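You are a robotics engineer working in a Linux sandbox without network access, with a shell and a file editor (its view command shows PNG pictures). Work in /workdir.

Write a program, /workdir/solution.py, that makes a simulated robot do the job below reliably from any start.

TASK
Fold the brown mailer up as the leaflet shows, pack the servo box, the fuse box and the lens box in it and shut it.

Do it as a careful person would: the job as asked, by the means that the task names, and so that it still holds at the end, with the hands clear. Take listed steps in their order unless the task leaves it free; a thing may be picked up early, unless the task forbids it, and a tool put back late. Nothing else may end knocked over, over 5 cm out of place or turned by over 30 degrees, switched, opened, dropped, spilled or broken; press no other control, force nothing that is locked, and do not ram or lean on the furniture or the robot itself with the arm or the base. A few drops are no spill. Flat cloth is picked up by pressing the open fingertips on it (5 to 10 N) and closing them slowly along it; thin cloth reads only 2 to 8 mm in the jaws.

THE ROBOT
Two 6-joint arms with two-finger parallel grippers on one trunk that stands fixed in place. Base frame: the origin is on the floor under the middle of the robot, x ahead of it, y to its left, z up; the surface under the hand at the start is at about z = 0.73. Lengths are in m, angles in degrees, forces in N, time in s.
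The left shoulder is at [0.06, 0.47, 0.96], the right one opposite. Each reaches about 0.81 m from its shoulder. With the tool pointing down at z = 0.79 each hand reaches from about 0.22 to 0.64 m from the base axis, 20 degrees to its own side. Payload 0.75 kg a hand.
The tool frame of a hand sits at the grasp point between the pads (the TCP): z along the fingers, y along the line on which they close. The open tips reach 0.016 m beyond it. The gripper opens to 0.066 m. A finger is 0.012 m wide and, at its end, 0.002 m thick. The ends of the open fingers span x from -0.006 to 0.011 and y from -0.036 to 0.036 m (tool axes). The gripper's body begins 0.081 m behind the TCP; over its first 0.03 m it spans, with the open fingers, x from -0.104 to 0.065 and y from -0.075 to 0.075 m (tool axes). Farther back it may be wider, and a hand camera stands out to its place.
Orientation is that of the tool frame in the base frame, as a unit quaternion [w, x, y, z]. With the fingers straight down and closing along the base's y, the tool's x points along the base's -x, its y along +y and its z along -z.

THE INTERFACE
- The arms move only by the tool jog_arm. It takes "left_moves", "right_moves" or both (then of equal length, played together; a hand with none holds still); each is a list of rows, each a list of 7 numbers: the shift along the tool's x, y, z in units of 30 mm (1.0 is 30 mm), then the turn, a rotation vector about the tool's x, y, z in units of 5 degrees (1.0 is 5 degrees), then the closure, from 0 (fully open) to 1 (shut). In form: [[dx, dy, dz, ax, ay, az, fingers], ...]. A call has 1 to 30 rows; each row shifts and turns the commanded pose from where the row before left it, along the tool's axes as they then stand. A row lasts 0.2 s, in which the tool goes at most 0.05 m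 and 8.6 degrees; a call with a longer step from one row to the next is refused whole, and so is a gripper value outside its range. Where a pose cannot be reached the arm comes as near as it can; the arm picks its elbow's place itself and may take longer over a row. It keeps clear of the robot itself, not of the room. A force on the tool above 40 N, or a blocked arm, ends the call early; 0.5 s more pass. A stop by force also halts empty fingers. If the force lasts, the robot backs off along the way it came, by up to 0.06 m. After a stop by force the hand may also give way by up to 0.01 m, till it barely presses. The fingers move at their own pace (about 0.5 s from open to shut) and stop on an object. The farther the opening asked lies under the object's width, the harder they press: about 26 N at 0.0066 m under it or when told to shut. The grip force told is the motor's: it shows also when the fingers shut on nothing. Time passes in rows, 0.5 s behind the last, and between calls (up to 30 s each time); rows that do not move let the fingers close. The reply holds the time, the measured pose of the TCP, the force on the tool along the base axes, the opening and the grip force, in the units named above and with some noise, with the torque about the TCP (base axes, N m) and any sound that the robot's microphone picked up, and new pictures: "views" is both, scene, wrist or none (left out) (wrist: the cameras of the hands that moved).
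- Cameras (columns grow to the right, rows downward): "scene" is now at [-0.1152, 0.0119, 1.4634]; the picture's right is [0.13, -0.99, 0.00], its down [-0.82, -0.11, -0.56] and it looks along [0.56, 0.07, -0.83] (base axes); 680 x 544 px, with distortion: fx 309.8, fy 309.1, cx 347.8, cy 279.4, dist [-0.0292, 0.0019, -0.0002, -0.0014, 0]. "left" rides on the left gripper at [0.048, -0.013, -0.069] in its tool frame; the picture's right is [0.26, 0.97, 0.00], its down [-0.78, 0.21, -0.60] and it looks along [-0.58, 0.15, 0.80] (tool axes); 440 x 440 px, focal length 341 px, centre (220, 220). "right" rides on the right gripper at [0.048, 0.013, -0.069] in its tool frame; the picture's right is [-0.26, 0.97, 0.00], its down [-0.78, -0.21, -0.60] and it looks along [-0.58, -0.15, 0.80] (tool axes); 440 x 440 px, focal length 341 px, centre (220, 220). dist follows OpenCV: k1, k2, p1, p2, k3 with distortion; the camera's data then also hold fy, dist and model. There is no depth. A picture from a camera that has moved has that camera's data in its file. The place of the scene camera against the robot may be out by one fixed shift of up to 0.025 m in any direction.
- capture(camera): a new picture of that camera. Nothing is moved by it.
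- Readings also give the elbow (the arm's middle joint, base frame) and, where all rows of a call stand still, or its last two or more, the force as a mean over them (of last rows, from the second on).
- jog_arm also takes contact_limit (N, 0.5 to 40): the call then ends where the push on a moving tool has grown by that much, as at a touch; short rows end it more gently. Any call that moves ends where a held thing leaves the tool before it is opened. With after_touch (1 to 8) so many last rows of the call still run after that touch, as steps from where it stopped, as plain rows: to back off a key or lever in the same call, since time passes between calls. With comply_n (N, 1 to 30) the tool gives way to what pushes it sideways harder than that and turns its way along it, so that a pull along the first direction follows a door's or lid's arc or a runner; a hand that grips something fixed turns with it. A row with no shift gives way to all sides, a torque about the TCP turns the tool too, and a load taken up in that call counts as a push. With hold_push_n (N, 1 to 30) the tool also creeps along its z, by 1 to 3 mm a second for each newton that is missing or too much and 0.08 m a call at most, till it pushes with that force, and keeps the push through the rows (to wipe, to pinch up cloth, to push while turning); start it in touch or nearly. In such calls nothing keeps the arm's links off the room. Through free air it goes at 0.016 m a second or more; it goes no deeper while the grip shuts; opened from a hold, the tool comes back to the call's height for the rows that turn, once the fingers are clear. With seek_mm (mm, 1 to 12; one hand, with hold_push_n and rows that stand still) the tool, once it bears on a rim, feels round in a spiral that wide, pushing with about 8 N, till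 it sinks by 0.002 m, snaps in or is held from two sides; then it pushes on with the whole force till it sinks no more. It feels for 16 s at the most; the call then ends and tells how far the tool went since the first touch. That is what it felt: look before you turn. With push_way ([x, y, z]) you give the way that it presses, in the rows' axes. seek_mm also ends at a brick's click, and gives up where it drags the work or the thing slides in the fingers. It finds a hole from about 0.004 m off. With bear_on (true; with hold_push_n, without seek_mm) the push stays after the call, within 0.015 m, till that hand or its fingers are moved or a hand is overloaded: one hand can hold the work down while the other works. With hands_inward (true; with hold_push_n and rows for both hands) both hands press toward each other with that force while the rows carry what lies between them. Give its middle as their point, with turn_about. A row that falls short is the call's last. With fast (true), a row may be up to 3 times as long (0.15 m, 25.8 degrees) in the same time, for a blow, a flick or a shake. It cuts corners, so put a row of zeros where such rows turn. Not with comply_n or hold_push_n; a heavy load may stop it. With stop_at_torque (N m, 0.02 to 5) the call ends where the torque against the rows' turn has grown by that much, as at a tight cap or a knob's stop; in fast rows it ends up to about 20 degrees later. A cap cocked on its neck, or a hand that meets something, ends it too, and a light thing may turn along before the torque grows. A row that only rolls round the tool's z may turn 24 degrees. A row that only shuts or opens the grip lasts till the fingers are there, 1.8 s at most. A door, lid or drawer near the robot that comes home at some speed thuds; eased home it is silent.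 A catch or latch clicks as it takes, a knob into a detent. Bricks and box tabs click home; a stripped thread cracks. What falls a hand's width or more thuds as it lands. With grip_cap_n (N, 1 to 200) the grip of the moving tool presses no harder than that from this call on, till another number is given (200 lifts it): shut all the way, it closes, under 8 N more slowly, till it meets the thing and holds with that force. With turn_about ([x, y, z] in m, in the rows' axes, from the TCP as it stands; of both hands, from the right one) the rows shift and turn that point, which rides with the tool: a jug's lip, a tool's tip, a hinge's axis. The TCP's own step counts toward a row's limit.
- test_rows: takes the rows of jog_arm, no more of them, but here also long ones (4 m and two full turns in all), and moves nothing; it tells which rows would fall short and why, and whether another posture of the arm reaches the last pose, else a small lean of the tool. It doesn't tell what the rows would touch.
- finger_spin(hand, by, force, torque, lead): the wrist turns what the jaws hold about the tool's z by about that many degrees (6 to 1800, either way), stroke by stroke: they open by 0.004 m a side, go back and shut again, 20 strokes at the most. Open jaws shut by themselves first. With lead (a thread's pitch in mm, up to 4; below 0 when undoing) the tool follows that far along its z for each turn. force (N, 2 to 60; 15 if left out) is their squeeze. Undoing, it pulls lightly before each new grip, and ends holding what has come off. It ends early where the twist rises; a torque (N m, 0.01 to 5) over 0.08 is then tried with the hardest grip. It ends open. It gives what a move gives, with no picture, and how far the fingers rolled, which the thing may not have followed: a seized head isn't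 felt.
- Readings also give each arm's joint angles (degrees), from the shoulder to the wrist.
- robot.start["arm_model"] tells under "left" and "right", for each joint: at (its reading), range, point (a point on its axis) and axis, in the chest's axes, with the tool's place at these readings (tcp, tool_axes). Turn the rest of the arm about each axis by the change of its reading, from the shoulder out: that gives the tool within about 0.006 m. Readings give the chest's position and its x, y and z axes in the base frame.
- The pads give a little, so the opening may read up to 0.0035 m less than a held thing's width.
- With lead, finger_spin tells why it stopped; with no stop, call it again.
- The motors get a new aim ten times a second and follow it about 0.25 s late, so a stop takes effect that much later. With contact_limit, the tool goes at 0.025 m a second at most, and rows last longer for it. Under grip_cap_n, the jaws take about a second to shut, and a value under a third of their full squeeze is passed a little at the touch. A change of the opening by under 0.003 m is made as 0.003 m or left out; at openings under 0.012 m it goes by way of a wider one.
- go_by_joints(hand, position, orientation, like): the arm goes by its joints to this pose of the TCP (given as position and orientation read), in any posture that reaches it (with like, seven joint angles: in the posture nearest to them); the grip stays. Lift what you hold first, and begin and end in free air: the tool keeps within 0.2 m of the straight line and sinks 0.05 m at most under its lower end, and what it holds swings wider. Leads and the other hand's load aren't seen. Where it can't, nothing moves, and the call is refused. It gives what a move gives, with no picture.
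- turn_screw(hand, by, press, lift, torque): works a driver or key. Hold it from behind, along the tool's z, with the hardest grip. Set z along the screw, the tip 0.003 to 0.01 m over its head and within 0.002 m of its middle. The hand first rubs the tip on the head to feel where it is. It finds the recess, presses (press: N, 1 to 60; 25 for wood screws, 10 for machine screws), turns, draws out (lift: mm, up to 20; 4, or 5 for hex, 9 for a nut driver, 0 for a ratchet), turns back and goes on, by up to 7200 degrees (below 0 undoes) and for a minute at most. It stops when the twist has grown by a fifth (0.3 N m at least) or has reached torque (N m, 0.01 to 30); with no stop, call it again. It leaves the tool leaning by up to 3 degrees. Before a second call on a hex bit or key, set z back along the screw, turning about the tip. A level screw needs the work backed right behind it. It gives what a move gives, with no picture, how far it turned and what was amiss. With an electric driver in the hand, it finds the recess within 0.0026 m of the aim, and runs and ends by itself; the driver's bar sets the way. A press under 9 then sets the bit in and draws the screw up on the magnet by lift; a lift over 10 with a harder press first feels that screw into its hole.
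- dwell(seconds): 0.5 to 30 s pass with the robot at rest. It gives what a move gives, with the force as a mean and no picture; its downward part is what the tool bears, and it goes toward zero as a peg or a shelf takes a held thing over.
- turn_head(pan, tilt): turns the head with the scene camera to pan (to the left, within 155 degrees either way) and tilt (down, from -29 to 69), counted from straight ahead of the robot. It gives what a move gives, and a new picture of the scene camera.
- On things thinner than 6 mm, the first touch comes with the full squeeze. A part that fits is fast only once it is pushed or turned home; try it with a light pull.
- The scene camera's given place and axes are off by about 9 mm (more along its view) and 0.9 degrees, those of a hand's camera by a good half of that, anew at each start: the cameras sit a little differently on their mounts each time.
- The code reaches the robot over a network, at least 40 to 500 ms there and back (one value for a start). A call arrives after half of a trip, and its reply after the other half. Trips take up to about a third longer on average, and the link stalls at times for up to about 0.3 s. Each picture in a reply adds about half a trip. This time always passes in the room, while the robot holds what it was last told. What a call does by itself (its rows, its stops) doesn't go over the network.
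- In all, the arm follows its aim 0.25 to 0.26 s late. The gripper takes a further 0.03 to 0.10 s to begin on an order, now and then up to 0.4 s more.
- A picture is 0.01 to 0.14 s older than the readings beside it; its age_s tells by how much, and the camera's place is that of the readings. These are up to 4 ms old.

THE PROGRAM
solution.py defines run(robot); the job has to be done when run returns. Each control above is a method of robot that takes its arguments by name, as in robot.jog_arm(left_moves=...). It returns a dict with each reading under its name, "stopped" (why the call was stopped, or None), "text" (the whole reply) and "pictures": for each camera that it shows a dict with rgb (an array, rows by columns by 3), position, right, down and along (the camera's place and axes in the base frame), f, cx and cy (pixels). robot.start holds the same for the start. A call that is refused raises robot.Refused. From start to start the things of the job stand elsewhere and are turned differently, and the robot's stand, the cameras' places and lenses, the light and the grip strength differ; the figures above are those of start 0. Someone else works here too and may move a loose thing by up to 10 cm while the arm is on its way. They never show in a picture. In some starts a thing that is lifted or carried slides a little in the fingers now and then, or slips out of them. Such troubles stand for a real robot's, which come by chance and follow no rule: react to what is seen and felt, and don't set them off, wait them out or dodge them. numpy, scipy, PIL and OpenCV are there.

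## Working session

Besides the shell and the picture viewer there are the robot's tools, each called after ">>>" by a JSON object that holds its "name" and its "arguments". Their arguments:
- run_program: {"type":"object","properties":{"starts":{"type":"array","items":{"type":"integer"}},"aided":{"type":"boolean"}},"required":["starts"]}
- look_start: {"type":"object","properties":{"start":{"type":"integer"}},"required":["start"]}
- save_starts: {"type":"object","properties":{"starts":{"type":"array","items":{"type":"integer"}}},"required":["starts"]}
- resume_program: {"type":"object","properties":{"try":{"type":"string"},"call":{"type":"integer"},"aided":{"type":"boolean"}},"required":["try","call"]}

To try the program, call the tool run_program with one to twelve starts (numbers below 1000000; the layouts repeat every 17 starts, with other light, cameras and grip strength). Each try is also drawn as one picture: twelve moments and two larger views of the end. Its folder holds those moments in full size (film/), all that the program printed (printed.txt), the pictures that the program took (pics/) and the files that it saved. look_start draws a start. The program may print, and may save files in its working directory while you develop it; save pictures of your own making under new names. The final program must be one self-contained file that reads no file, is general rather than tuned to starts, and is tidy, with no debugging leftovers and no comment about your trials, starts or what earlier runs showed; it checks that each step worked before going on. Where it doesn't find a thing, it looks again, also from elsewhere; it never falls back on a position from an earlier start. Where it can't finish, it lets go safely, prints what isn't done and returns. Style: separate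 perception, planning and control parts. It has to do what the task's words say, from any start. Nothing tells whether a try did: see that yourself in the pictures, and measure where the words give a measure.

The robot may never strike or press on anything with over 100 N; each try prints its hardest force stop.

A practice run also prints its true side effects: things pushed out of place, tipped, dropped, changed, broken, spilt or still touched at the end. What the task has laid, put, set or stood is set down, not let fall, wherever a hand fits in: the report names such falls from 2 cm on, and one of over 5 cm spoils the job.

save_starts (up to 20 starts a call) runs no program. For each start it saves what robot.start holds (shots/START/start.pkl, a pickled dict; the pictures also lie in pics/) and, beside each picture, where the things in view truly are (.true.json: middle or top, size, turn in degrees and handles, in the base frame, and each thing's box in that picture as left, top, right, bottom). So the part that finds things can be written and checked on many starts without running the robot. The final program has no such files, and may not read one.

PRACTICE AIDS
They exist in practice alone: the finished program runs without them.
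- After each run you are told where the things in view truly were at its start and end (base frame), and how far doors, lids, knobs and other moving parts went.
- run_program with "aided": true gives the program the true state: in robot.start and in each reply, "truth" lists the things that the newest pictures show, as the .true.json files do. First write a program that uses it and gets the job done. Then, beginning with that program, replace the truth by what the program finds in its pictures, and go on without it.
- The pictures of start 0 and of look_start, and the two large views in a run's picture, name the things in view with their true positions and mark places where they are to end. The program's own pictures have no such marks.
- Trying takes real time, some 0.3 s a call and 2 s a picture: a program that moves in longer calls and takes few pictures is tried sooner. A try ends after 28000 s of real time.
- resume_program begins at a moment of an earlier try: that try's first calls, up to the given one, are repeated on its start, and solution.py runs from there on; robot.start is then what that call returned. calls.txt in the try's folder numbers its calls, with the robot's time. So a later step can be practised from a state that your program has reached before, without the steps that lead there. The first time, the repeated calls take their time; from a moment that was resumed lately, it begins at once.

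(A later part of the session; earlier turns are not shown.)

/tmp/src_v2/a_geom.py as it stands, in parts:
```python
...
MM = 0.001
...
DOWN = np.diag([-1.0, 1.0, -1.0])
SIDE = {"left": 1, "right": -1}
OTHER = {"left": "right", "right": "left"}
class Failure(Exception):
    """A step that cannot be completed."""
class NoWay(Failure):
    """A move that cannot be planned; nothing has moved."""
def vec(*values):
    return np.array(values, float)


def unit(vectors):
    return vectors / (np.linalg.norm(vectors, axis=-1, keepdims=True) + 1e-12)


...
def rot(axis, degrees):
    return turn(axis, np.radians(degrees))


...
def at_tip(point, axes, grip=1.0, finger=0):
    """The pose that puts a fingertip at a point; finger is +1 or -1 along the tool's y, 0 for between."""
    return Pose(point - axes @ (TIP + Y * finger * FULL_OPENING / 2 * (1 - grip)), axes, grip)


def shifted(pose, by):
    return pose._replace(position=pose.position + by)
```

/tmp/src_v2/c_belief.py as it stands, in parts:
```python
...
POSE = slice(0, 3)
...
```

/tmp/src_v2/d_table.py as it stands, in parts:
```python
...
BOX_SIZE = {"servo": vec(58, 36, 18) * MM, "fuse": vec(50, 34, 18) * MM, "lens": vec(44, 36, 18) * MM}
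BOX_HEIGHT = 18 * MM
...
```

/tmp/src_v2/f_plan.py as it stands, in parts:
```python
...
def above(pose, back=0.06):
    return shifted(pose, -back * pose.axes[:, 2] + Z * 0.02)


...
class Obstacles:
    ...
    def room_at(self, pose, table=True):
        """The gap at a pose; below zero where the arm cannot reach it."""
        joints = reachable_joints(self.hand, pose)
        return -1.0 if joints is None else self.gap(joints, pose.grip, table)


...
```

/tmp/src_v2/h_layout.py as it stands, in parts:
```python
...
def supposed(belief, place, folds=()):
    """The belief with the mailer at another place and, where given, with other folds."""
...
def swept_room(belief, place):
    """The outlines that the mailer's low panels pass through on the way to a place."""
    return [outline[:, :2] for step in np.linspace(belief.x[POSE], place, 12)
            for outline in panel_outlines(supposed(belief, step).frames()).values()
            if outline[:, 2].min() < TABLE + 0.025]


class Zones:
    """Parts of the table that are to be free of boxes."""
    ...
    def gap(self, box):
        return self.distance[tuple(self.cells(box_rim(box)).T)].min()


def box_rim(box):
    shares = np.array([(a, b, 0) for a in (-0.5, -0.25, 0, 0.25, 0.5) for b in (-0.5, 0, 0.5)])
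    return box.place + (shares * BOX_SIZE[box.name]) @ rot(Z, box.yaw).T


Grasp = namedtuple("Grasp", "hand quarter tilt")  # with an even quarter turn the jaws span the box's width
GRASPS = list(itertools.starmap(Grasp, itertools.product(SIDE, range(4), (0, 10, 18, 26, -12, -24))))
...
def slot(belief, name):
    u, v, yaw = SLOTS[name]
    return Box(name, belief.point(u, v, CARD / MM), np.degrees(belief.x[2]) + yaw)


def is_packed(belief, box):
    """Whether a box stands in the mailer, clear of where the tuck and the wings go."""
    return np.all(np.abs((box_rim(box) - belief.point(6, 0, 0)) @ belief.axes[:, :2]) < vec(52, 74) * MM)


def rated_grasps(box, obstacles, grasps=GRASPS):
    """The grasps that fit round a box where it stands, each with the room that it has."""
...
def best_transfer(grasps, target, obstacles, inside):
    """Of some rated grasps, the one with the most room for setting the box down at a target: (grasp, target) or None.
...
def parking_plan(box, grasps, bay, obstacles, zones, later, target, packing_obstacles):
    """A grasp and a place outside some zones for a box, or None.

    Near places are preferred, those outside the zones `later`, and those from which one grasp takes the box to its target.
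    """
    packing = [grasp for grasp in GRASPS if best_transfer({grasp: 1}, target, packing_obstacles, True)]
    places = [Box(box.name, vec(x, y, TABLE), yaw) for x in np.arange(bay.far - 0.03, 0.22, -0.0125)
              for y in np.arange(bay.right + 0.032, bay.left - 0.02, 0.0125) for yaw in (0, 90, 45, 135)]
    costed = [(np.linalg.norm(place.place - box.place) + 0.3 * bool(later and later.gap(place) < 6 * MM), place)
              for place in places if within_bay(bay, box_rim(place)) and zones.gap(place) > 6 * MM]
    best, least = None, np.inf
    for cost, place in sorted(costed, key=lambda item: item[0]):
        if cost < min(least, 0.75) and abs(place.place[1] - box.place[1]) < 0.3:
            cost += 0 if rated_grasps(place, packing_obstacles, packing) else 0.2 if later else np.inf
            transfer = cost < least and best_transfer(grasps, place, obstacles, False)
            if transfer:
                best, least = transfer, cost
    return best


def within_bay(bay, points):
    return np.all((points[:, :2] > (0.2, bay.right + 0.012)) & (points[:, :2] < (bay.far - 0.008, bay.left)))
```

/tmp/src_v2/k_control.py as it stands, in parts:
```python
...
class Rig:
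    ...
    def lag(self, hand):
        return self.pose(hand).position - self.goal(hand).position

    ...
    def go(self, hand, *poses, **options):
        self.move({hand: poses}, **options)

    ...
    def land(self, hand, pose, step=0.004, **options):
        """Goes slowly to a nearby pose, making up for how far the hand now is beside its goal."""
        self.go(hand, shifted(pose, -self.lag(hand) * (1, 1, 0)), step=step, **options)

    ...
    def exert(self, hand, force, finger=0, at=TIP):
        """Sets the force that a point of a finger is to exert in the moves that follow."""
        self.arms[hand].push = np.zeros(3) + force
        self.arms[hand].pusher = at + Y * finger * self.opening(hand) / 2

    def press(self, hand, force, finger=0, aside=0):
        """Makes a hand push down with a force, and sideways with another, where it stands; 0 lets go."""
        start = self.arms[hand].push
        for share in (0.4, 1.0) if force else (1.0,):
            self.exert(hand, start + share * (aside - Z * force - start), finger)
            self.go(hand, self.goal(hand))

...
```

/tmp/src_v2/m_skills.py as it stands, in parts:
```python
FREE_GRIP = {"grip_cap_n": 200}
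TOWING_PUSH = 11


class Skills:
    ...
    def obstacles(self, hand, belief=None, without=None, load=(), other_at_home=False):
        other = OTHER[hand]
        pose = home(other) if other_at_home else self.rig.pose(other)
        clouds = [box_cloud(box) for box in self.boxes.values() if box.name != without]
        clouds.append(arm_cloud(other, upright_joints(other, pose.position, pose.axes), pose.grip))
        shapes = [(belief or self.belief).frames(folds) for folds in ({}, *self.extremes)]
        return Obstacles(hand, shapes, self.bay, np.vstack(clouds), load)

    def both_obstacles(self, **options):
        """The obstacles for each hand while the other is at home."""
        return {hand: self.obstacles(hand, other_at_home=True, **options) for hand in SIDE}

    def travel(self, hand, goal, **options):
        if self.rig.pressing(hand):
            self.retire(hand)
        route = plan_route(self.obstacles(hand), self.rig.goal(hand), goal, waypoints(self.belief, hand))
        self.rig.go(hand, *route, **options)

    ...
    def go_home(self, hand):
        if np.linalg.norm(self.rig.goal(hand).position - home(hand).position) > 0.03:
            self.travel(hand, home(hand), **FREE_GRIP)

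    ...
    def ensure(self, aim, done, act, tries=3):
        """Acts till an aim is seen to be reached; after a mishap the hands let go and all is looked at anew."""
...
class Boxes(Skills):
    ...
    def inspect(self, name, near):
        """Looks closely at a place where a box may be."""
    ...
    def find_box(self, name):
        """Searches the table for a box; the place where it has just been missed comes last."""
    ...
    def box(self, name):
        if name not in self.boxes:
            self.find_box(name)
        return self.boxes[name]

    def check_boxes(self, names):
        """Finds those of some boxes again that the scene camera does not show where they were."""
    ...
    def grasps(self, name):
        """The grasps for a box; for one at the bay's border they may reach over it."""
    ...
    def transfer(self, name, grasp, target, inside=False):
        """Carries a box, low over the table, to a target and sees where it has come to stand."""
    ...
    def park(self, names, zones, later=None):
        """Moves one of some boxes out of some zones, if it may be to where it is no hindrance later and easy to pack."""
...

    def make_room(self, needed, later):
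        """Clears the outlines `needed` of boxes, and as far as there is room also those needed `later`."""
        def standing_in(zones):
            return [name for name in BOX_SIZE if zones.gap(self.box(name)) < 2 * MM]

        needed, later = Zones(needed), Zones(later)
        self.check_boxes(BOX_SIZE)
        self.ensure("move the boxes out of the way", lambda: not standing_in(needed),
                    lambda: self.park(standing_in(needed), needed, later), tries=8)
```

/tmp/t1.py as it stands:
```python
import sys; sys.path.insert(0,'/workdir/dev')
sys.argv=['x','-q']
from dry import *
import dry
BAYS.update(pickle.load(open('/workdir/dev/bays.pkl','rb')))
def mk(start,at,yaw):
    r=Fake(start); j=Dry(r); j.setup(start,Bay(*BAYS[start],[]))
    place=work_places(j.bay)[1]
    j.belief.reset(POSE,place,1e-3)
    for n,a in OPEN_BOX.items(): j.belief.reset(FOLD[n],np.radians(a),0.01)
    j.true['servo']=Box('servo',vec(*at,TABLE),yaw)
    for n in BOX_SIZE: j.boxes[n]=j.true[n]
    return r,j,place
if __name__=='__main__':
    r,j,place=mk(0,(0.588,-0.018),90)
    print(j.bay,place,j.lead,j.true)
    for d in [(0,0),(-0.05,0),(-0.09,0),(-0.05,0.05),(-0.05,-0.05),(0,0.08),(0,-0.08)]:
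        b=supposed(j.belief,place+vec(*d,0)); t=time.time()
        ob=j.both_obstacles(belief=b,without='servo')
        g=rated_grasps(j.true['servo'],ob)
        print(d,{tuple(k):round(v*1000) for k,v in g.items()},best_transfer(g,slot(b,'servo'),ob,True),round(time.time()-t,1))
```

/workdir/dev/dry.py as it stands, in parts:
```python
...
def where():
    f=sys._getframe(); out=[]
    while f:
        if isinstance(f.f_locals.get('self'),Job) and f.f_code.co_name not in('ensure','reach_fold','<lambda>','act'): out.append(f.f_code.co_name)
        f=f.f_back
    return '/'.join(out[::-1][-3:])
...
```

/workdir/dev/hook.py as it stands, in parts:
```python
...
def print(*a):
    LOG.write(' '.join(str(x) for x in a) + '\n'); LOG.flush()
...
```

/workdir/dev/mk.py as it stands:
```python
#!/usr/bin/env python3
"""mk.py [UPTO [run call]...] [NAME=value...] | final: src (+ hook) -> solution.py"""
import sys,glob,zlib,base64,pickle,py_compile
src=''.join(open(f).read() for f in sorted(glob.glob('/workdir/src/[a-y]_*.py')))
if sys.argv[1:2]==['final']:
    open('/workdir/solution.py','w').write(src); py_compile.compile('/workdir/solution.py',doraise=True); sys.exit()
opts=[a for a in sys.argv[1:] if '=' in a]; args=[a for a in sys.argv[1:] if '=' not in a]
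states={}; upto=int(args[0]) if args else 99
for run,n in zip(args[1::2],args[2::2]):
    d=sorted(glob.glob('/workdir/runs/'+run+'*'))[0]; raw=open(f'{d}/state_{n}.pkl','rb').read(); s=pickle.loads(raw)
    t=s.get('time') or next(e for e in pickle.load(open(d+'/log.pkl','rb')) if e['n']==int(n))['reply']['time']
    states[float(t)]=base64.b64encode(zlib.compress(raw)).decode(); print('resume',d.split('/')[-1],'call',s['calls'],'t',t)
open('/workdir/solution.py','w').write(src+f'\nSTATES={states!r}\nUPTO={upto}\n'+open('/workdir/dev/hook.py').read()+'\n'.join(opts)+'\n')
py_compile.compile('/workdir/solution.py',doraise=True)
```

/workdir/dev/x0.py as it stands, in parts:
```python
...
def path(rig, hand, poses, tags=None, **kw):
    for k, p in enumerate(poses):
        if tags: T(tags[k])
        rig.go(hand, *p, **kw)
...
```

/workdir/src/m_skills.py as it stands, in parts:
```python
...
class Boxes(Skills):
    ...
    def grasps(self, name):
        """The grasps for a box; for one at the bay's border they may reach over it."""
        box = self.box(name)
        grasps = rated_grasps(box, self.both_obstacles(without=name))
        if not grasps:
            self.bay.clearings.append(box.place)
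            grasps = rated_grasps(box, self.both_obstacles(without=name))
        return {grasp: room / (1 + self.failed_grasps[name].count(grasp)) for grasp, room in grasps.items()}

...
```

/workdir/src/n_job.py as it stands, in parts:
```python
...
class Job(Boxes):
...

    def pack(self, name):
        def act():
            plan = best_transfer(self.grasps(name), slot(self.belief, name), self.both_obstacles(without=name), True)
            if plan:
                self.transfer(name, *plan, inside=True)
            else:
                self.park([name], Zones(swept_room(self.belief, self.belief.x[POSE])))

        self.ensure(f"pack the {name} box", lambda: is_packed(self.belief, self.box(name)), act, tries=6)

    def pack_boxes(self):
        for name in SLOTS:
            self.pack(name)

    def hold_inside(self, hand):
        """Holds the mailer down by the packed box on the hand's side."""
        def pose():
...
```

```bash
cd /workdir; sed -n 72,130p src/m_skills.py; sed -n 156,232p src/m_skills.py; cat src/k_control.py; sed -n 1,33p src/f_plan.py; grep -n "JOINT_RANGE =" -A2 src/*.py; grep -n "def towing_pose" -B3 -A10 src/g_poses.py
```

```text
    def approach(self, hand, plan, back=0.06):
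        """Travels to just before the pose that plan() gives, looks again from there, and moves in."""
        for _ in range(3):
            pose = off_table(plan())
            self.travel(hand, above(pose, back), hold=2, **FREE_GRIP)
            self.look(hand)
            if np.linalg.norm(off_table(plan()).position - pose.position) < 0.012:
                pose = off_table(plan())
                self.rig.go(hand, above(pose, back), pose)
                return
        raise Failure("the mailer does not stay in its place")

    def retire(self, hand, back=0.06):
        """Lifts a hand off what it bears on or holds."""
        self.rig.exert(hand, 0)
        if self.rig.grips(hand):
            self.rig.grip(hand, grip_for(self.rig.opening(hand) / MM + 20), **FREE_GRIP)
        pose = self.rig.goal(hand)
        self.rig.go(hand, shifted(pose, 8 * MM * Z), above(pose, back))

    def go_home(self, hand):
        if np.linalg.norm(self.rig.goal(hand).position - home(hand).position) > 0.03:
            self.travel(hand, home(hand), **FREE_GRIP)

    def let_go(self):
        """Frees both hands from wherever a step has left them, and takes them home."""
        for hand in (self.rig.last_moved, OTHER[self.rig.last_moved]):
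            self.rig.exert(hand, 0)
            with contextlib.suppress(Failure):
                if self.rig.tip(hand)[2] < TABLE + 0.2:
                    self.rig.grip(hand, grip_for(self.rig.opening(hand) / MM + 10), **FREE_GRIP)
                    self.rig.shift(hand, 0.012 * Z, hold=1)
                    self.rig.back_out(hand, 0.06, step=0.012)
            with contextlib.suppress(Failure):
                self.travel(hand, home(hand), **FREE_GRIP)
            self.rig.jump(hand, home(hand))

    def recover(self):
        """Lets go after a mishap, and sees where the mailer is and how the folds stand that were being worked on."""
        self.let_go()
        before = self.belief.copy()
        doubtful = [name for name in HINGES if before.leeway(name) > 5]
        self.look(slip=0.01)
        for name in doubtful:
            self.belief.expect(name, before.fold(name), before.leeway(name))
        self.extremes = [{name: max(0, before.fold(name) + k * before.leeway(name)) for name in doubtful} for k in (-1.5, 1.5)]
        for hand in SIDE:
            hinges = [name for name in doubtful if self.nearest_hand(name) == hand]
            if hinges:
                with contextlib.suppress(Failure):
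                    self.measure(hand, hinges)
                with contextlib.suppress(Failure):
                    self.go_home(hand)
        self.extremes = []

    def nearest_hand(self, panel="floor"):
        return hand_for(self.belief.middle(panel)[1])

    def ensure(self, aim, done, act, tries=3):
            self.belief.expect(name, angle, spread)

    def bear_on(self, hand, plan, force, finger=0, back=0.06):
        """Sets fingertips on the place that plan() gives and keeps pressing there."""
        if not self.rig.pressing(hand):
            self.approach(hand, lambda: shifted(plan(), 8 * MM * Z), back)
            self.rig.land(hand, plan())
            self.rig.press(hand, force, finger)

    def anchor(self, hand):
        """Holds the blank down with both fingers, rocking the hand till they bear alike."""
        rig = self.rig
        if not rig.pressing(hand):
            self.bear_on(hand, lambda: anchor_pose(self.belief, hand), 20)
            self.belief.doubt(hand + " inner", 4)
            for _ in range(4):
                pose = rig.goal(hand)
                axis = unit(np.cross(pose.axes[:, 1], Z))
                torque = rig.torque(hand) @ axis
                if abs(torque) < 0.22:
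                    break
                rig.go(hand, swung(pose, pose.position + pose.axes @ TIP, axis, np.clip(0.8 * torque, -0.6, 0.6)), hold=2)

    def tow(self, place):
        """Slides the mailer toward a place under a fingertip of each hand."""
        rig = self.rig
        holds, place = tow_plan(self.belief, self.both_obstacles, place)
        for hand in SIDE:
            self.go_home(hand)
        for hand, hold in holds.items():
            self.bear_on(hand, lambda: towing_pose(self.belief, hand, hold), TOWING_PUSH)
        start, offsets = self.belief.x[POSE].copy(), {hand: np.zeros(3) for hand in SIDE}
        held = {hand: rig.goal(hand)._replace(position=rig.pose(hand).position) for hand in SIDE}
        self.belief.x[POSE] = place
        self.belief.loosen(POSE, (5 * MM, 5 * MM, 0.04))
        for leg in np.split(np.linspace(start, place, 11)[1:], (4, 7, 9)):
            paths = {hand: [towed(held[hand], start, step) for step in leg] for hand in SIDE}
            for hand, path in paths.items():
                rig.exert(hand, TOWING_PUSH * (0.33 * unit(path[-1].position - rig.pose(hand).position) - Z))
            rig.move({hand: [shifted(pose, offsets[hand]) for pose in paths[hand]] for hand in SIDE}, step=0.008)
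            for hand, path in paths.items():
                offsets[hand] += 0.8 * (path[-1].position - rig.pose(hand).position) * (1, 1, 0)
        for hand in SIDE:
            rig.exert(hand, -TOWING_PUSH * Z)
        rig.move({hand: [shifted(rig.goal(hand), rig.lag(hand))] for hand in SIDE})
        for hand in SIDE:
            self.retire(hand)
        self.look(*SIDE)

    def bend(self, hand, hinge, top, pose, panel, force, seconds):
        """Pushes a hinge over to an angle, holds it there till the crease has set, and eases off."""
        rig = self.rig

        def normal(angle):
            return inner_normal(self.belief, panel, {hinge: angle})

        def short_of(angle):
            return shifted(pose(angle), -0.012 * normal(angle))

        self.approach(hand, lambda: short_of(self.belief.fold(hinge)))
        angles = np.linspace(self.belief.fold(hinge), top, 2 + int((top - self.belief.fold(hinge)) / 6))
        try:
            for part in np.array_split(angles, 2):
                rig.exert(hand, force * normal(part[-1]))
                rig.go(hand, *map(pose, part), step=0.012, step_angle=3)
            rig.wait(seconds)
        finally:
            reached = min(angles, key=lambda angle: np.linalg.norm(pose(angle).position - rig.goal(hand).position))
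            end = max(angles[0], 0.55 * reached - 15)
            rig.exert(hand, 0)
            rig.go(hand, *map(pose, np.linspace(reached, end, 6)), short_of(end), step=0.015)
        self.retire(hand)


class Boxes(Skills):
    """Finding and moving the small boxes."""


# ----------------------------------------------------------------------------
# Control
# ----------------------------------------------------------------------------

SAG_PER_METRE = np.radians([0, 2.65, 1.3, 5.5, 5.5, 0])
UNLOADED_PLAY = np.radians([0.3, 0.22, 0.29, 0.22, 0.13, 0.34])
JOINT_STIFFNESS = vec(55, 265, 227, 37, 37, 10)
JOINT_ENDS = np.radians([(-174.5, -103.5, 2.5, -174.5, -104.5, -174.5), (174.5, 69.5, 177.5, 174.5, 125.5, 174.5)])


def sag_at(hand, joints):
    """How far the hand's weight turns each joint."""
    tool, axes, pivots, directions = chain(hand, joints)
    return SAG_PER_METRE * (directions * np.cross(tool - 0.12 * axes[:, 2] - pivots, -Z)).sum(1)


def blend(a, b, share):
    swing = from_rotvec(share * to_rotvec(a.axes.T @ b.axes))
    return Pose(a.position + share * (b.position - a.position), a.axes @ swing, b.grip)


def steps_between(a, b, step, step_angle):
    angle = np.degrees(np.linalg.norm(to_rotvec(a.axes.T @ b.axes)))
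    return max(1, int(np.ceil(max(np.linalg.norm(b.position - a.position) / step, angle / step_angle) - 1e-6)))


def subdivide(paths, step, step_angle):
    """The paths of one or two hands, cut together into short steps; their first poses are left out."""
    length = max(len(path) for path in paths.values())
    paths = {hand: path + path[-1:] * (length - len(path)) for hand, path in paths.items()}
    fine = {hand: [] for hand in paths}
    for k in range(1, length):
        count = max(steps_between(path[k - 1], path[k], step, step_angle) for path in paths.values())
        for hand, path in paths.items():
            fine[hand] += [blend(path[k - 1], path[k], (i + 1) / count) for i in range(count)]
    return fine


def jog_row(a, b):
    shift = a.axes.T @ (b.position - a.position) / 0.03
    swing = np.degrees(to_rotvec(a.axes.T @ b.axes)) / 5
    return [float(value) for value in (*shift, *swing, b.grip)]


class Arm:
    """What an arm was last told: the true pose wanted, and the command that makes up for its errors.

    `push` is the force that the hand is to exert at `pusher`, a point in the tool's frame.
    """

    def __init__(self, hand, goal, command, joints):
        self.hand, self.goal, self.command, self.joints = hand, goal, command, joints
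        self.slack, self.push, self.pusher = np.zeros(6), np.zeros(3), TIP
        self.carrying = False

    def command_for(self, pose, belief):
        zeros, foot = belief.x[ZEROS[self.hand]], belief.x[FOOT[self.hand]]
        true = inverse_kinematics(self.hand, pose.position - foot, pose.axes, self.joints + zeros)
        if true is None:
            raise NoWay(f"the {self.hand} arm cannot reach {np.round(pose.position, 3)}")
        tool, axes, pivots, directions = chain(self.hand, true)
        torques = (directions * np.cross(tool + axes @ self.pusher - pivots, self.push)).sum(1)
        joints, sag = true - zeros + torques / JOINT_STIFFNESS, sag_at(self.hand, true)
        play = UNLOADED_PLAY + 0.42 * np.abs(sag)
        self.slack = np.clip(self.slack + 6 * (joints - self.joints), -play, play)
        self.joints, self.goal = joints, pose
        wanted = joints + self.slack - sag
        allowed = np.clip(wanted, *JOINT_ENDS)
        if np.abs(wanted - allowed).max() > np.radians(4):
            raise NoWay(f"a joint of the {self.hand} arm is at its end")
        return Pose(*chain(self.hand, allowed)[:2], pose.grip)


class Rig:
    """Moves the hands in true coordinates, with the calibration held in the belief."""

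    def __init__(self, robot):
        self.robot, self.reply, self.belief, self.arms = robot, robot.start, Belief(), {}
        self.clicks, self.last_moved = 0, "left"
        for hand in SIDE:
            self.resync(hand, self.resting_command(hand, 0.0))

    def call(self, name, **arguments):
        try:
            reply = getattr(self.robot, name)(**arguments)
        except self.robot.Refused as refusal:
            raise Failure(f"{name} was refused ({refusal})") from refusal
        self.clicks += str(reply.get("heard")).count("click")
        self.reply = {**self.reply, "pictures": {}, "heard": None, **reply}
        return self.reply

    def resting_command(self, hand, grip):
        """The command that keeps an arm where it is; a stop leaves both arms with theirs."""
        joints = read_joints(self.reply, hand)
        return Pose(*chain(hand, joints - 0.8 * sag_at(hand, joints))[:2], grip)

    def resync(self, hand, command):
        """Takes the arm to be where it is wanted, under a given command."""
        self.arms[hand] = Arm(hand, self.pose(hand, command.grip), command, read_joints(self.reply, hand))

    def pose(self, hand, grip=None):
        tool = self.belief.arm(hand, read_joints(self.reply, hand))[:2]
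        return Pose(*tool, self.arms[hand].goal.grip if grip is None else grip)

    def goal(self, hand):
        return self.arms[hand].goal

    def opening(self, hand):
        return self.reply[hand + "_gripper_width"]

    def grips(self, hand):
        return self.goal(hand).grip == 1 and self.opening(hand) > MM

    def tip(self, hand, finger=0):
        position, axes, _ = self.pose(hand)
        return position + axes @ (TIP + Y * finger * self.opening(hand) / 2)

    def torque(self, hand):
        return vec(*self.reply[hand + "_wrist_torque"])

    def lag(self, hand):
        return self.pose(hand).position - self.goal(hand).position

    def jump(self, hand, pose):
        """Goes by the joints to a pose in free air; the wrist is then unwound and the command is known exactly."""
        x, y, z, w = map(float, Rotation.from_matrix(pose.axes).as_quat())
        self.call("go_by_joints", hand=hand, position=pose.position.tolist(), orientation=[w, x, y, z],
                  like=joint_readings(hand, upright_joints(hand, pose.position, pose.axes)))
        self.resync(hand, pose._replace(grip=self.goal(hand).grip))

    def move(self, paths, step=0.03, step_angle=6.5, hold=0, **options):
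        """Moves one or both hands along straight lines through poses."""
        wanted = subdivide({h: [self.goal(h)] + list(path) for h, path in paths.items()}, step, step_angle)
        arms = {h: copy.copy(self.arms[h]) for h in paths}
        commands = {h: [arms[h].command_for(pose, self.belief) for pose in path] for h, path in wanted.items()}
        self.arms.update(arms)
        self.follow({h: path + path[-1:] * hold for h, path in commands.items()}, options)

    def follow(self, commands, options):
        while any(commands.values()):
            commands = subdivide({h: [self.arms[h].command] + path for h, path in commands.items()}, 0.048, 8.4)
            played = self.play({h: path[:30] for h, path in commands.items()}, options)
            commands = {h: path[played:] for h, path in commands.items()}

    def play(self, commands, options):
        """Sends one call's worth of commands and tells how many of them were carried out."""
        rows = {h + "_moves": [jog_row(a, b) for a, b in zip([self.arms[h].command] + path, path)]
                for h, path in commands.items()}
        reply = self.call("jog_arm", **rows, **options)
        row = re.search(r"stopped in row (\d+)", reply["text"])
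        played = int(row.group(1)) if row else max(len(path) for path in commands.values())
        for hand, path in commands.items():
            self.arms[hand].command, self.last_moved = path[played - 1], hand
        stop = reply["stopped"] or ("out of reach" if "out of reach" in reply["text"] else "")
        if "left the tool" in stop and not any(self.arms[hand].carrying for hand in commands):
            self.take_up_again()
        elif stop:
            for hand in SIDE:
                self.resync(hand, self.resting_command(hand, self.arms[hand].command.grip))
            raise Failure(f"a move was cut short ({stop})")
        return played

    def take_up_again(self):
        """Restores the commands after a harmless stop."""
        commands = {hand: [arm.command] for hand, arm in self.arms.items()}
        for hand, arm in self.arms.items():
            arm.command = self.resting_command(hand, arm.command.grip)
        self.follow(commands, {})

    def go(self, hand, *poses, **options):
        self.move({hand: poses}, **options)

    def shift(self, hand, by, **options):
        self.go(hand, shifted(self.goal(hand), by), **options)

    def grip(self, hand, grip, hold=2, **options):
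        self.go(hand, self.goal(hand)._replace(grip=grip), hold=hold, **options)

    def land(self, hand, pose, step=0.004, **options):
        """Goes slowly to a nearby pose, making up for how far the hand now is beside its goal."""
        self.go(hand, shifted(pose, -self.lag(hand) * (1, 1, 0)), step=step, **options)

    def back_out(self, hand, distance, **options):
        self.shift(hand, -distance * self.goal(hand).axes[:, 2], **options)

    def exert(self, hand, force, finger=0, at=TIP):
        """Sets the force that a point of a finger is to exert in the moves that follow."""
        self.arms[hand].push = np.zeros(3) + force
        self.arms[hand].pusher = at + Y * finger * self.opening(hand) / 2

    def press(self, hand, force, finger=0, aside=0):
        """Makes a hand push down with a force, and sideways with another, where it stands; 0 lets go."""
        start = self.arms[hand].push
        for share in (0.4, 1.0) if force else (1.0,):
            self.exert(hand, start + share * (aside - Z * force - start), finger)
            self.go(hand, self.goal(hand))

    def pressing(self, hand):
        return self.arms[hand].push.any()

    def wait(self, seconds):
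        for waited in range(0, seconds, 30):
            self.call("dwell", seconds=min(30, seconds - waited))

    def view(self, camera):
        return View(camera, self.call("capture", camera=camera))

# ----------------------------------------------------------------------------
# Planning
# ----------------------------------------------------------------------------

def attitude(hand, lean, pitch=0, spin=0):
    """Tool axes in the mailer's frame, from fingers down and closing along v.

    The hand leans toward its own side and pitches toward the lid; a spin of 90 degrees
    turns its camera toward its own side.
    """
    s = SIDE[hand]
    return rot(Y, pitch) @ rot(X, -s * lean) @ rot(Z, -s * spin) @ DOWN


def home(hand):
    """Where a hand waits, out of the scene camera's way."""
    return Pose(vec(0.27, SIDE[hand] * 0.40, 0.96), DOWN, 0.0)


def above(pose, back=0.06):
    return shifted(pose, -back * pose.axes[:, 2] + Z * 0.02)


def swung(pose, pivot, axis, degrees):
    rotation = rot(axis, degrees)
    return Pose(pivot + rotation @ (pose.position - pivot), rotation @ pose.axes, pose.grip)


def off_table(pose, height=4 * MM):
    return shifted(pose, Z * max(0, TABLE + height - finger_cloud(pose)[:, 2].min()))


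src/f_plan.py:72:JOINT_RANGE = np.radians([(-170, 170), (-100, 68), (22, 160), (-165, 165), (8, 122), (-170, 170)])
src/f_plan.py-73-CLEARANCE = 14 * MM
src/f_plan.py-74-LEAFLET_SLOPE = 0.2
27-TowHold = namedtuple("TowHold", "panel u v angles")
28-
29-
30:def towing_pose(belief, hand, hold):
31-    """The fingertips together on a flat panel; the hand's attitude does not follow the mailer's."""
32-    return at_tip(belief.point(hold.u, SIDE[hand] * hold.v, 5), attitude(hand, *hold.angles), 0.94)
33-
34-
35-def carried(pose, start, end):
36-    """Where a hand that grips the mailer goes when that goes from one place to another."""
37-    return shifted(swung(pose, vec(*start[:2], 0), Z, np.degrees(end[2] - start[2])), vec(*(end - start)[:2], 0))
38-
39-
40-def towed(pose, start, end):
```

```bash
cd /workdir; rm -rf /tmp/src_v3; cp -r src /tmp/src_v3; python3 - <<'E'
p='src/h_layout.py'; s=open(p).read()
s=s.replace('''def within_bay(bay, points):''','''def drawing_pose(box, azimuth, tilt, spin):
    """The fingertips together on a box's top, the hand pointing toward an azimuth."""
    axes = rot(Z, azimuth) @ rot(Y, -tilt) @ rot(Z, spin) @ DOWN
    return at_tip(box.place + (BOX_HEIGHT + 2 * MM) * Z, axes, 0.94)


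def drawing_plan(box, bay, obstacles, zones):
    """How to slide a box to where it can be gripped even if it turns on the way: (hand, its attitude, the box's target)."""
    def way_to(target):
        return [box._replace(place=place) for place in np.linspace(box.place, target.place, 5)]

    def choice(target):
        return min(len(rated_grasps(target._replace(yaw=target.yaw + turn), obstacles)) for turn in (-20, 0, 20))

    def fits(hand, angles, target):
        poses = [drawing_pose(step, *angles) for step in way_to(target)]
        return all(obstacles[hand].room_at(pose, table=False) > 6 * MM for pose in (*poses, above(poses[0]), above(poses[-1])))

    attitudes = [(hand, angles) for angles in ((azimuth, tilt, spin) for tilt in (30, 40, 50, 58)
                                               for azimuth in range(-90, 91, 6) for spin in (0, 180))
                 for hand in SIDE if fits(hand, angles, box)]
    targets = [box._replace(place=box.place + distance * rot(Z, bearing) @ X)
               for distance in (0.05, 0.08, 0.11, 0.14) for bearing in range(90, 271, 15)]
    rated = [(min(choice(target), 4), target) for target in targets
             if within_bay(bay, box_rim(target)) and all(zones.gap(step) > 6 * MM for step in way_to(target)[1:])]
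    for count, target in sorted(rated, key=lambda item: -item[0]):
        for hand, angles in attitudes:
            if count and fits(hand, angles, target):
                return hand, angles, target
    raise NoWay(f"the {box.name} box is out of reach")


def within_bay(bay, points):''')
open(p,'w').write(s)
E
cat > /tmp/t3.py <<'E'
import sys; sys.path.insert(0,'/tmp')
from t1 import *
for start in (0,):
  for at in [(0.588,-0.018),(0.60,0.03),(0.56,0.0),(0.61,-0.08),(0.61,0.10),(0.52,0.02),(0.52,-0.05)]:
    for yaw in (90,20,130):
      r,j,place=mk(start,at,yaw); box=j.true['servo']; out=[]
      g=rated_grasps(box,j.both_obstacles(without='servo'))
      if g: print(at,yaw,'graspable'); continue
      for d in [(0,0),(-0.07,0),(-0.07,0.06),(-0.07,-0.06)]:
        b=supposed(j.belief,place+vec(*d,0)); t=time.time()
        ob=j.both_obstacles(belief=b,without='servo')
        try:
            h,a,tg=drawing_plan(box,j.bay,ob,Zones(swept_room(b,place))); out.append(f'{d}: {h} {a} {tg.place[:2].round(3)} {time.time()-t:.1f}s'); break
        except NoWay as e: out.append(f'{d}: none {time.time()-t:.1f}s')
      print(at,yaw,' | '.join(out),flush=True)
E
time timeout 120 python3 /tmp/t3.py; grep -n "^X, Y, Z\|^PLATE" src/*.py; cat dev/lib.py | head -20
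```

```text
(0.588, -0.018) 90 (0, 0): right (60, 40, 0) [ 0.533 -0.113] 10.7s
(0.588, -0.018) 20 (0, 0): right (60, 40, 0) [ 0.533 -0.113] 9.2s
(0.588, -0.018) 130 (0, 0): right (60, 40, 0) [ 0.533 -0.113] 7.5s
(0.6, 0.03) 90 (0, 0): left (-48, 30, 180) [0.572 0.136] 9.6s
(0.6, 0.03) 20 (0, 0): left (-66, 40, 0) [0.56  0.099] 8.6s
(0.6, 0.03) 130 (0, 0): left (-48, 30, 180) [0.564 0.165] 8.1s
(0.56, 0.0) 90 (0, 0): right (72, 40, 0) [ 0.532 -0.106] 12.9s
(0.56, 0.0) 20 (0, 0): left (-66, 30, 0) [0.56 0.11] 11.0s
(0.56, 0.0) 130 (0, 0): right (72, 40, 0) [ 0.524 -0.135] 9.8s
(0.61, -0.08) 90 (0, 0): right (18, 30, 0) [ 0.567 -0.105] 10.5s
(0.61, -0.08) 20 (0, 0): right (12, 30, 0) [ 0.553 -0.137] 7.3s
(0.61, -0.08) 130 graspable
(0.61, 0.1) 90 (0, 0): left (-66, 30, 0) [0.585 0.143] 13.5s
src/a_geom.py:20:PLATE_FRONT, PLATE_TOP = 0.18, 0.83  # the plate that carries the arms
src/a_geom.py:21:X, Y, Z = np.eye(3)
import glob,pickle,sys,time,json
def load(extra=()):
    ns={}
    for f in sorted(glob.glob('/workdir/src/[a-y]_*.py'))+list(extra): exec(compile(open(f).read(),f,'exec'),ns)
    return ns
globals().update({k:v for k,v in load().items() if not k.startswith('__')})
np.set_printoptions(precision=3,suppress=True,linewidth=200)
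def solve(hand,pose,near=None):
    s=SIDE[hand]
    if near is None:
        near=np.radians([-s*55,0,90,0,60,0]); q=inverse_kinematics(hand,pose.position,pose.axes,near)
        if q is None: return None
        if q[4]<0: q=q+[0,0,0,np.pi,0,np.pi]; q[4]*=-1
        q[3]=wrap(q[3]); q[5]=wrap(q[5]); return q
    return inverse_kinematics(hand,pose.position,pose.axes,near)
def mk(x=0.385,y=0.0,yaw=0,**f):
    b=Belief(); b.x[:3]=x,y,np.radians(yaw)
    for n,a in f.items():
        for m in HINGES:
            if ''.join(w[0] for w in m.split())==n: b.x[FOLD[m]]=np.radians(a)
real	2m0.010s
user	2m0.022s
sys	0m0.093s
```

```bash
cd /workdir; python3 - <<'E'
p='src/h_layout.py'; s=open(p).read()
s=s.replace('''Grasp = namedtuple("Grasp"''','''def box_outline(box):
    shares = np.array([(-0.5, -0.5, 0), (0.5, -0.5, 0), (0.5, 0.5, 0), (-0.5, 0.5, 0)])
    return box.place + (shares * BOX_SIZE[box.name]) @ rot(Z, box.yaw).T


Grasp = namedtuple("Grasp"''')
s=s.replace('''    attitudes = [(hand, angles) for angles in ((azimuth, tilt, spin) for tilt in (30, 40, 50, 58)
                                               for azimuth in range(-90, 91, 6) for spin in (0, 180))
                 for hand in SIDE if fits(hand, angles, box)]
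''','''    attitudes = [(hand, angles) for angles in itertools.product((30, 40, 50, 58), range(-90, 91, 6), (0, 180))
                 for hand in SIDE if fits(hand, angles, box)]
''').replace("def drawing_pose(box, azimuth, tilt, spin):","def drawing_pose(box, tilt, azimuth, spin):")
open(p,'w').write(s)
p='src/m_skills.py'; s=open(p).read()
s=s.replace('''    def make_room(self, needed, later):''','''    def draw_nearer(self, name):
        """Slides a box that no grasp reaches to where one does, under the fingertips of a leaning hand."""
        self.check_boxes([name])
        rig, box = self.rig, self.box(name)
        others = [box_outline(other) for other in self.boxes.values() if other.name != name]
        zones = Zones(swept_room(self.belief, self.belief.x[POSE]) + others)
        hand, angles, target = drawing_plan(box, self.bay, self.both_obstacles(without=name), zones)
        start, end = drawing_pose(box, *angles), drawing_pose(target, *angles)
        self.go_home(OTHER[hand])
        self.travel(hand, above(start), hold=2, **FREE_GRIP)
        rig.go(hand, shifted(start, 8 * MM * Z), step=0.015, hold=2)
        rig.land(hand, start)
        rig.press(hand, DRAWING_PUSH)
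        if rig.lag(hand)[2] < -11 * MM:
            raise Failure(f"the fingers have missed the {name} box")
        rig.exert(hand, DRAWING_PUSH * (0.33 * unit(end.position - start.position) - Z))
        rig.go(hand, end, step=0.005, hold=2)
        self.boxes[name] = target
        rig.press(hand, DRAWING_PUSH)
        self.retire(hand)
        if not self.inspect(name, target.place):
            self.find_box(name)

    def make_room(self, needed, later):''').replace("TOWING_PUSH = 11\n","TOWING_PUSH = 11\nDRAWING_PUSH = 7\n")
open(p,'w').write(s)
p='src/n_job.py'; s=open(p).read()
old=s[s.index("    def pack(self, name):"):s.index("    def pack_boxes(self):")]
s=s.replace(old,'''    def pack(self, name):
        """Puts a box in its slot; where no grasp does that, the box is first set down elsewhere or drawn nearer."""
        remedies = itertools.cycle(("park", "park", "draw"))

        def act():
            plan = best_transfer(self.grasps(name), slot(self.belief, name), self.both_obstacles(without=name), True)
            if plan:
                self.transfer(name, *plan, inside=True)
            elif next(remedies) == "park":
                self.park([name], Zones(swept_room(self.belief, self.belief.x[POSE])))
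            else:
                self.draw_nearer(name)

        self.ensure(f"pack the {name} box", lambda: is_packed(self.belief, self.box(name)), act, tries=9)

''')
open(p,'w').write(s)
E
cat > /tmp/t4.py <<'E'
import sys; A=[float(a) for a in sys.argv[1:]]; sys.path.insert(0,'/tmp')
from t1 import *
r,j,place=mk(int(A[0]),A[1:3],A[3])
j.rig.view=lambda c: j.last_views[c]
old=j.retire
def retire(h,*a,**k):
    if 'draw_nearer' in where(): j.true['servo']=j.boxes['servo']; print('   drawn to',j.boxes['servo'].place,h,np.degrees(r.q[h]).round())
    return old(h,*a,**k)
j.retire=retire
t=time.time()
try: j.pack('servo'); print(A,'packed',r.n,'calls',round(time.time()-t),'s')
except Failure as f: print(A,'FAILED',f)
E
nproc; export OMP_NUM_THREADS=1 OPENBLAS_NUM_THREADS=1; for a in "0 0.588 -0.018 90" "0 0.56 0.0 20"; do (timeout 150 python3 /tmp/t4.py $a > "/tmp/t4_${a// /_}.txt" 2>&1 &) ; done; sleep 45; tail -n 20 /tmp/t4_*.txt
```

```text
2
==> /tmp/t4_0_0.56_0.0_20.txt <==

==> /tmp/t4_0_0.588_-0.018_90.txt <==
```

```bash
cd /workdir; for i in $(seq 100); do pgrep -f t4.py >/dev/null || break; sleep 1; done; tail -n 20 /tmp/t4_*.txt
```

```text
==> /tmp/t4_0_0.56_0.0_20.txt <==

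==> /tmp/t4_0_0.588_-0.018_90.txt <==
```

```bash
cd /workdir; python3 - <<'E'
p='src/h_layout.py'; s=open(p).read()
s=s.replace('''    packing = [grasp for grasp in GRASPS if best_transfer''','''    if not grasps:
        return None
    packing = [grasp for grasp in GRASPS if best_transfer''')
open(p,'w').write(s)
E
export OMP_NUM_THREADS=1 OPENBLAS_NUM_THREADS=1; for a in "0 0.588 -0.018 90" "0 0.56 0.0 20"; do (timeout 100 python3 -u /tmp/t4.py $a > "/tmp/t4_${a// /_}.txt" 2>&1 &) ; done; sleep 2; for i in $(seq 100); do pgrep -f "python3 -u" >/dev/null || break; sleep 1; done; tail -n 20 /tmp/t4_*.txt
```

```text
==> /tmp/t4_0_0.56_0.0_20.txt <==
While trying to pack the servo box: no free place for the servo box.
While trying to pack the servo box: no free place for the servo box.
While trying to pack the servo box: the fingers have missed the servo box.
While trying to pack the servo box: no free place for the servo box.
While trying to pack the servo box: no free place for the servo box.
While trying to pack the servo box: the fingers have missed the servo box.
While trying to pack the servo box: no free place for the servo box.
While trying to pack the servo box: no free place for the servo box.
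While trying to pack the servo box: the fingers have missed the servo box.
[0.0, 0.56, 0.0, 20.0] FAILED could not pack the servo box

==> /tmp/t4_0_0.588_-0.018_90.txt <==
While trying to pack the servo box: no free place for the servo box.
While trying to pack the servo box: no free place for the servo box.
While trying to pack the servo box: the fingers have missed the servo box.
While trying to pack the servo box: no free place for the servo box.
While trying to pack the servo box: no free place for the servo box.
While trying to pack the servo box: the fingers have missed the servo box.
While trying to pack the servo box: no free place for the servo box.
While trying to pack the servo box: no free place for the servo box.
While trying to pack the servo box: the fingers have missed the servo box.
[0.0, 0.588, -0.018, 90.0] FAILED could not pack the servo box
```

```bash
cd /workdir; sed -i "s/^old=j.retire/lag0=j.rig.lag; j.rig.lag=lambda h: np.zeros(3) if 'draw_nearer' in where() else lag0(h)\nold=j.retire/" /tmp/t4.py
export OMP_NUM_THREADS=1 OPENBLAS_NUM_THREADS=1; for a in "0 0.588 -0.018 90" "0 0.56 0.0 20"; do (timeout 100 python3 -u /tmp/t4.py $a > "/tmp/t4_${a// /_}.txt" 2>&1 &) ; done; sleep 2; for i in $(seq 100); do pgrep -f "python3 -u" >/dev/null || break; sleep 1; done; tail -n 20 /tmp/t4_*.txt
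```

```text
==> /tmp/t4_0_0.56_0.0_20.txt <==
While trying to pack the servo box: no free place for the servo box.
While trying to pack the servo box: no free place for the servo box.
   drawn to [0.56 0.11 0.73] left [-30.  50.  70. -29.  37.  57.]
   PARK servo ('left', 3, -12) [0.56 0.11] -> [0.563 0.104] 90
   pack servo ('left', 0, 18) [0.563 0.104] -> [ 0.386 -0.012] 0
[0.0, 0.56, 0.0, 20.0] packed 45 calls 21 s

==> /tmp/t4_0_0.588_-0.018_90.txt <==
While trying to pack the servo box: no free place for the servo box.
While trying to pack the servo box: no free place for the servo box.
   drawn to [ 0.533 -0.113  0.73 ] right [ 31.  44.  89.  65.  20. -87.]
   pack servo ('right', 2, 18) [ 0.533 -0.113] -> [ 0.386 -0.012] 0
[0.0, 0.588, -0.018, 90.0] packed 33 calls 15 s
```

```bash
cd /workdir; python3 dev/mk.py final && cp solution.py /tmp/final_v4.py; diff /tmp/final_v3.py solution.py; python3 -m pyflakes solution.py 2>&1 | head; awk 'length>140' solution.py | wc -l
```

```text
1486a1487,1491
> def box_outline(box):
>     shares = np.array([(-0.5, -0.5, 0), (0.5, -0.5, 0), (0.5, 0.5, 0), (-0.5, 0.5, 0)])
>     return box.place + (shares * BOX_SIZE[box.name]) @ rot(Z, box.yaw).T
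> 
> 
1557a1563,1564
>     if not grasps:
>         return None
1572a1580,1610
> def drawing_pose(box, tilt, azimuth, spin):
>     """The fingertips together on a box's top, the hand pointing toward an azimuth."""
>     axes = rot(Z, azimuth) @ rot(Y, -tilt) @ rot(Z, spin) @ DOWN
>     return at_tip(box.place + (BOX_HEIGHT + 2 * MM) * Z, axes, 0.94)
> 
> 
> def drawing_plan(box, bay, obstacles, zones):
>     """How to slide a box to where it can be gripped even if it turns on the way: (hand, its attitude, the box's target)."""
>     def way_to(target):
>         return [box._replace(place=place) for place in np.linspace(box.place, target.place, 5)]
> 
>     def choice(target):
>         return min(len(rated_grasps(target._replace(yaw=target.yaw + turn), obstacles)) for turn in (-20, 0, 20))
> 
>     def fits(hand, angles, target):
>         poses = [drawing_pose(step, *angles) for step in way_to(target)]
>         return all(obstacles[hand].room_at(pose, table=False) > 6 * MM for pose in (*poses, above(poses[0]), above(poses[-1])))
> 
>     attitudes = [(hand, angles) for angles in itertools.product((30, 40, 50, 58), range(-90, 91, 6), (0, 180))
>                  for hand in SIDE if fits(hand, angles, box)]
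>     targets = [box._replace(place=box.place + distance * rot(Z, bearing) @ X)
>                for distance in (0.05, 0.08, 0.11, 0.14) for bearing in range(90, 271, 15)]
>     rated = [(min(choice(target), 4), target) for target in targets
>              if within_bay(bay, box_rim(target)) and all(zones.gap(step) > 6 * MM for step in way_to(target)[1:])]
>     for count, target in sorted(rated, key=lambda item: -item[0]):
>         for hand, angles in attitudes:
>             if count and fits(hand, angles, target):
>                 return hand, angles, target
>     raise NoWay(f"the {box.name} box is out of reach")
> 
> 
1785a1824
> DRAWING_PUSH = 7
2169a2209,2231
>     def draw_nearer(self, name):
>         """Slides a box that no grasp reaches to where one does, under the fingertips of a leaning hand."""
>         self.check_boxes([name])
>         rig, box = self.rig, self.box(name)
>         others = [box_outline(other) for other in self.boxes.values() if other.name != name]
>         zones = Zones(swept_room(self.belief, self.belief.x[POSE]) + others)
>         hand, angles, target = drawing_plan(box, self.bay, self.both_obstacles(without=name), zones)
>         start, end = drawing_pose(box, *angles), drawing_pose(target, *angles)
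>         self.go_home(OTHER[hand])
>         self.travel(hand, above(start), hold=2, **FREE_GRIP)
>         rig.go(hand, shifted(start, 8 * MM * Z), step=0.015, hold=2)
>         rig.land(hand, start)
>         rig.press(hand, DRAWING_PUSH)
>         if rig.lag(hand)[2] < -11 * MM:
>             raise Failure(f"the fingers have missed the {name} box")
>         rig.exert(hand, DRAWING_PUSH * (0.33 * unit(end.position - start.position) - Z))
>         rig.go(hand, end, step=0.005, hold=2)
>         self.boxes[name] = target
>         rig.press(hand, DRAWING_PUSH)
>         self.retire(hand)
>         if not self.inspect(name, target.place):
>             self.find_box(name)
> 
2608a2671,2673
>         """Puts a box in its slot; where no grasp does that, the box is first set down elsewhere or drawn nearer."""
>         remedies = itertools.cycle(("park", "park", "draw"))
> 
2613c2678
<             else:
---
>             elif next(remedies) == "park":
2614a2680,2681
>             else:
>                 self.draw_nearer(name)
2616c2683
<         self.ensure(f"pack the {name} box", lambda: is_packed(self.belief, self.box(name)), act, tries=6)
---
>         self.ensure(f"pack the {name} box", lambda: is_packed(self.belief, self.box(name)), act, tries=9)
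python3.13: No module named pyflakes
1
```

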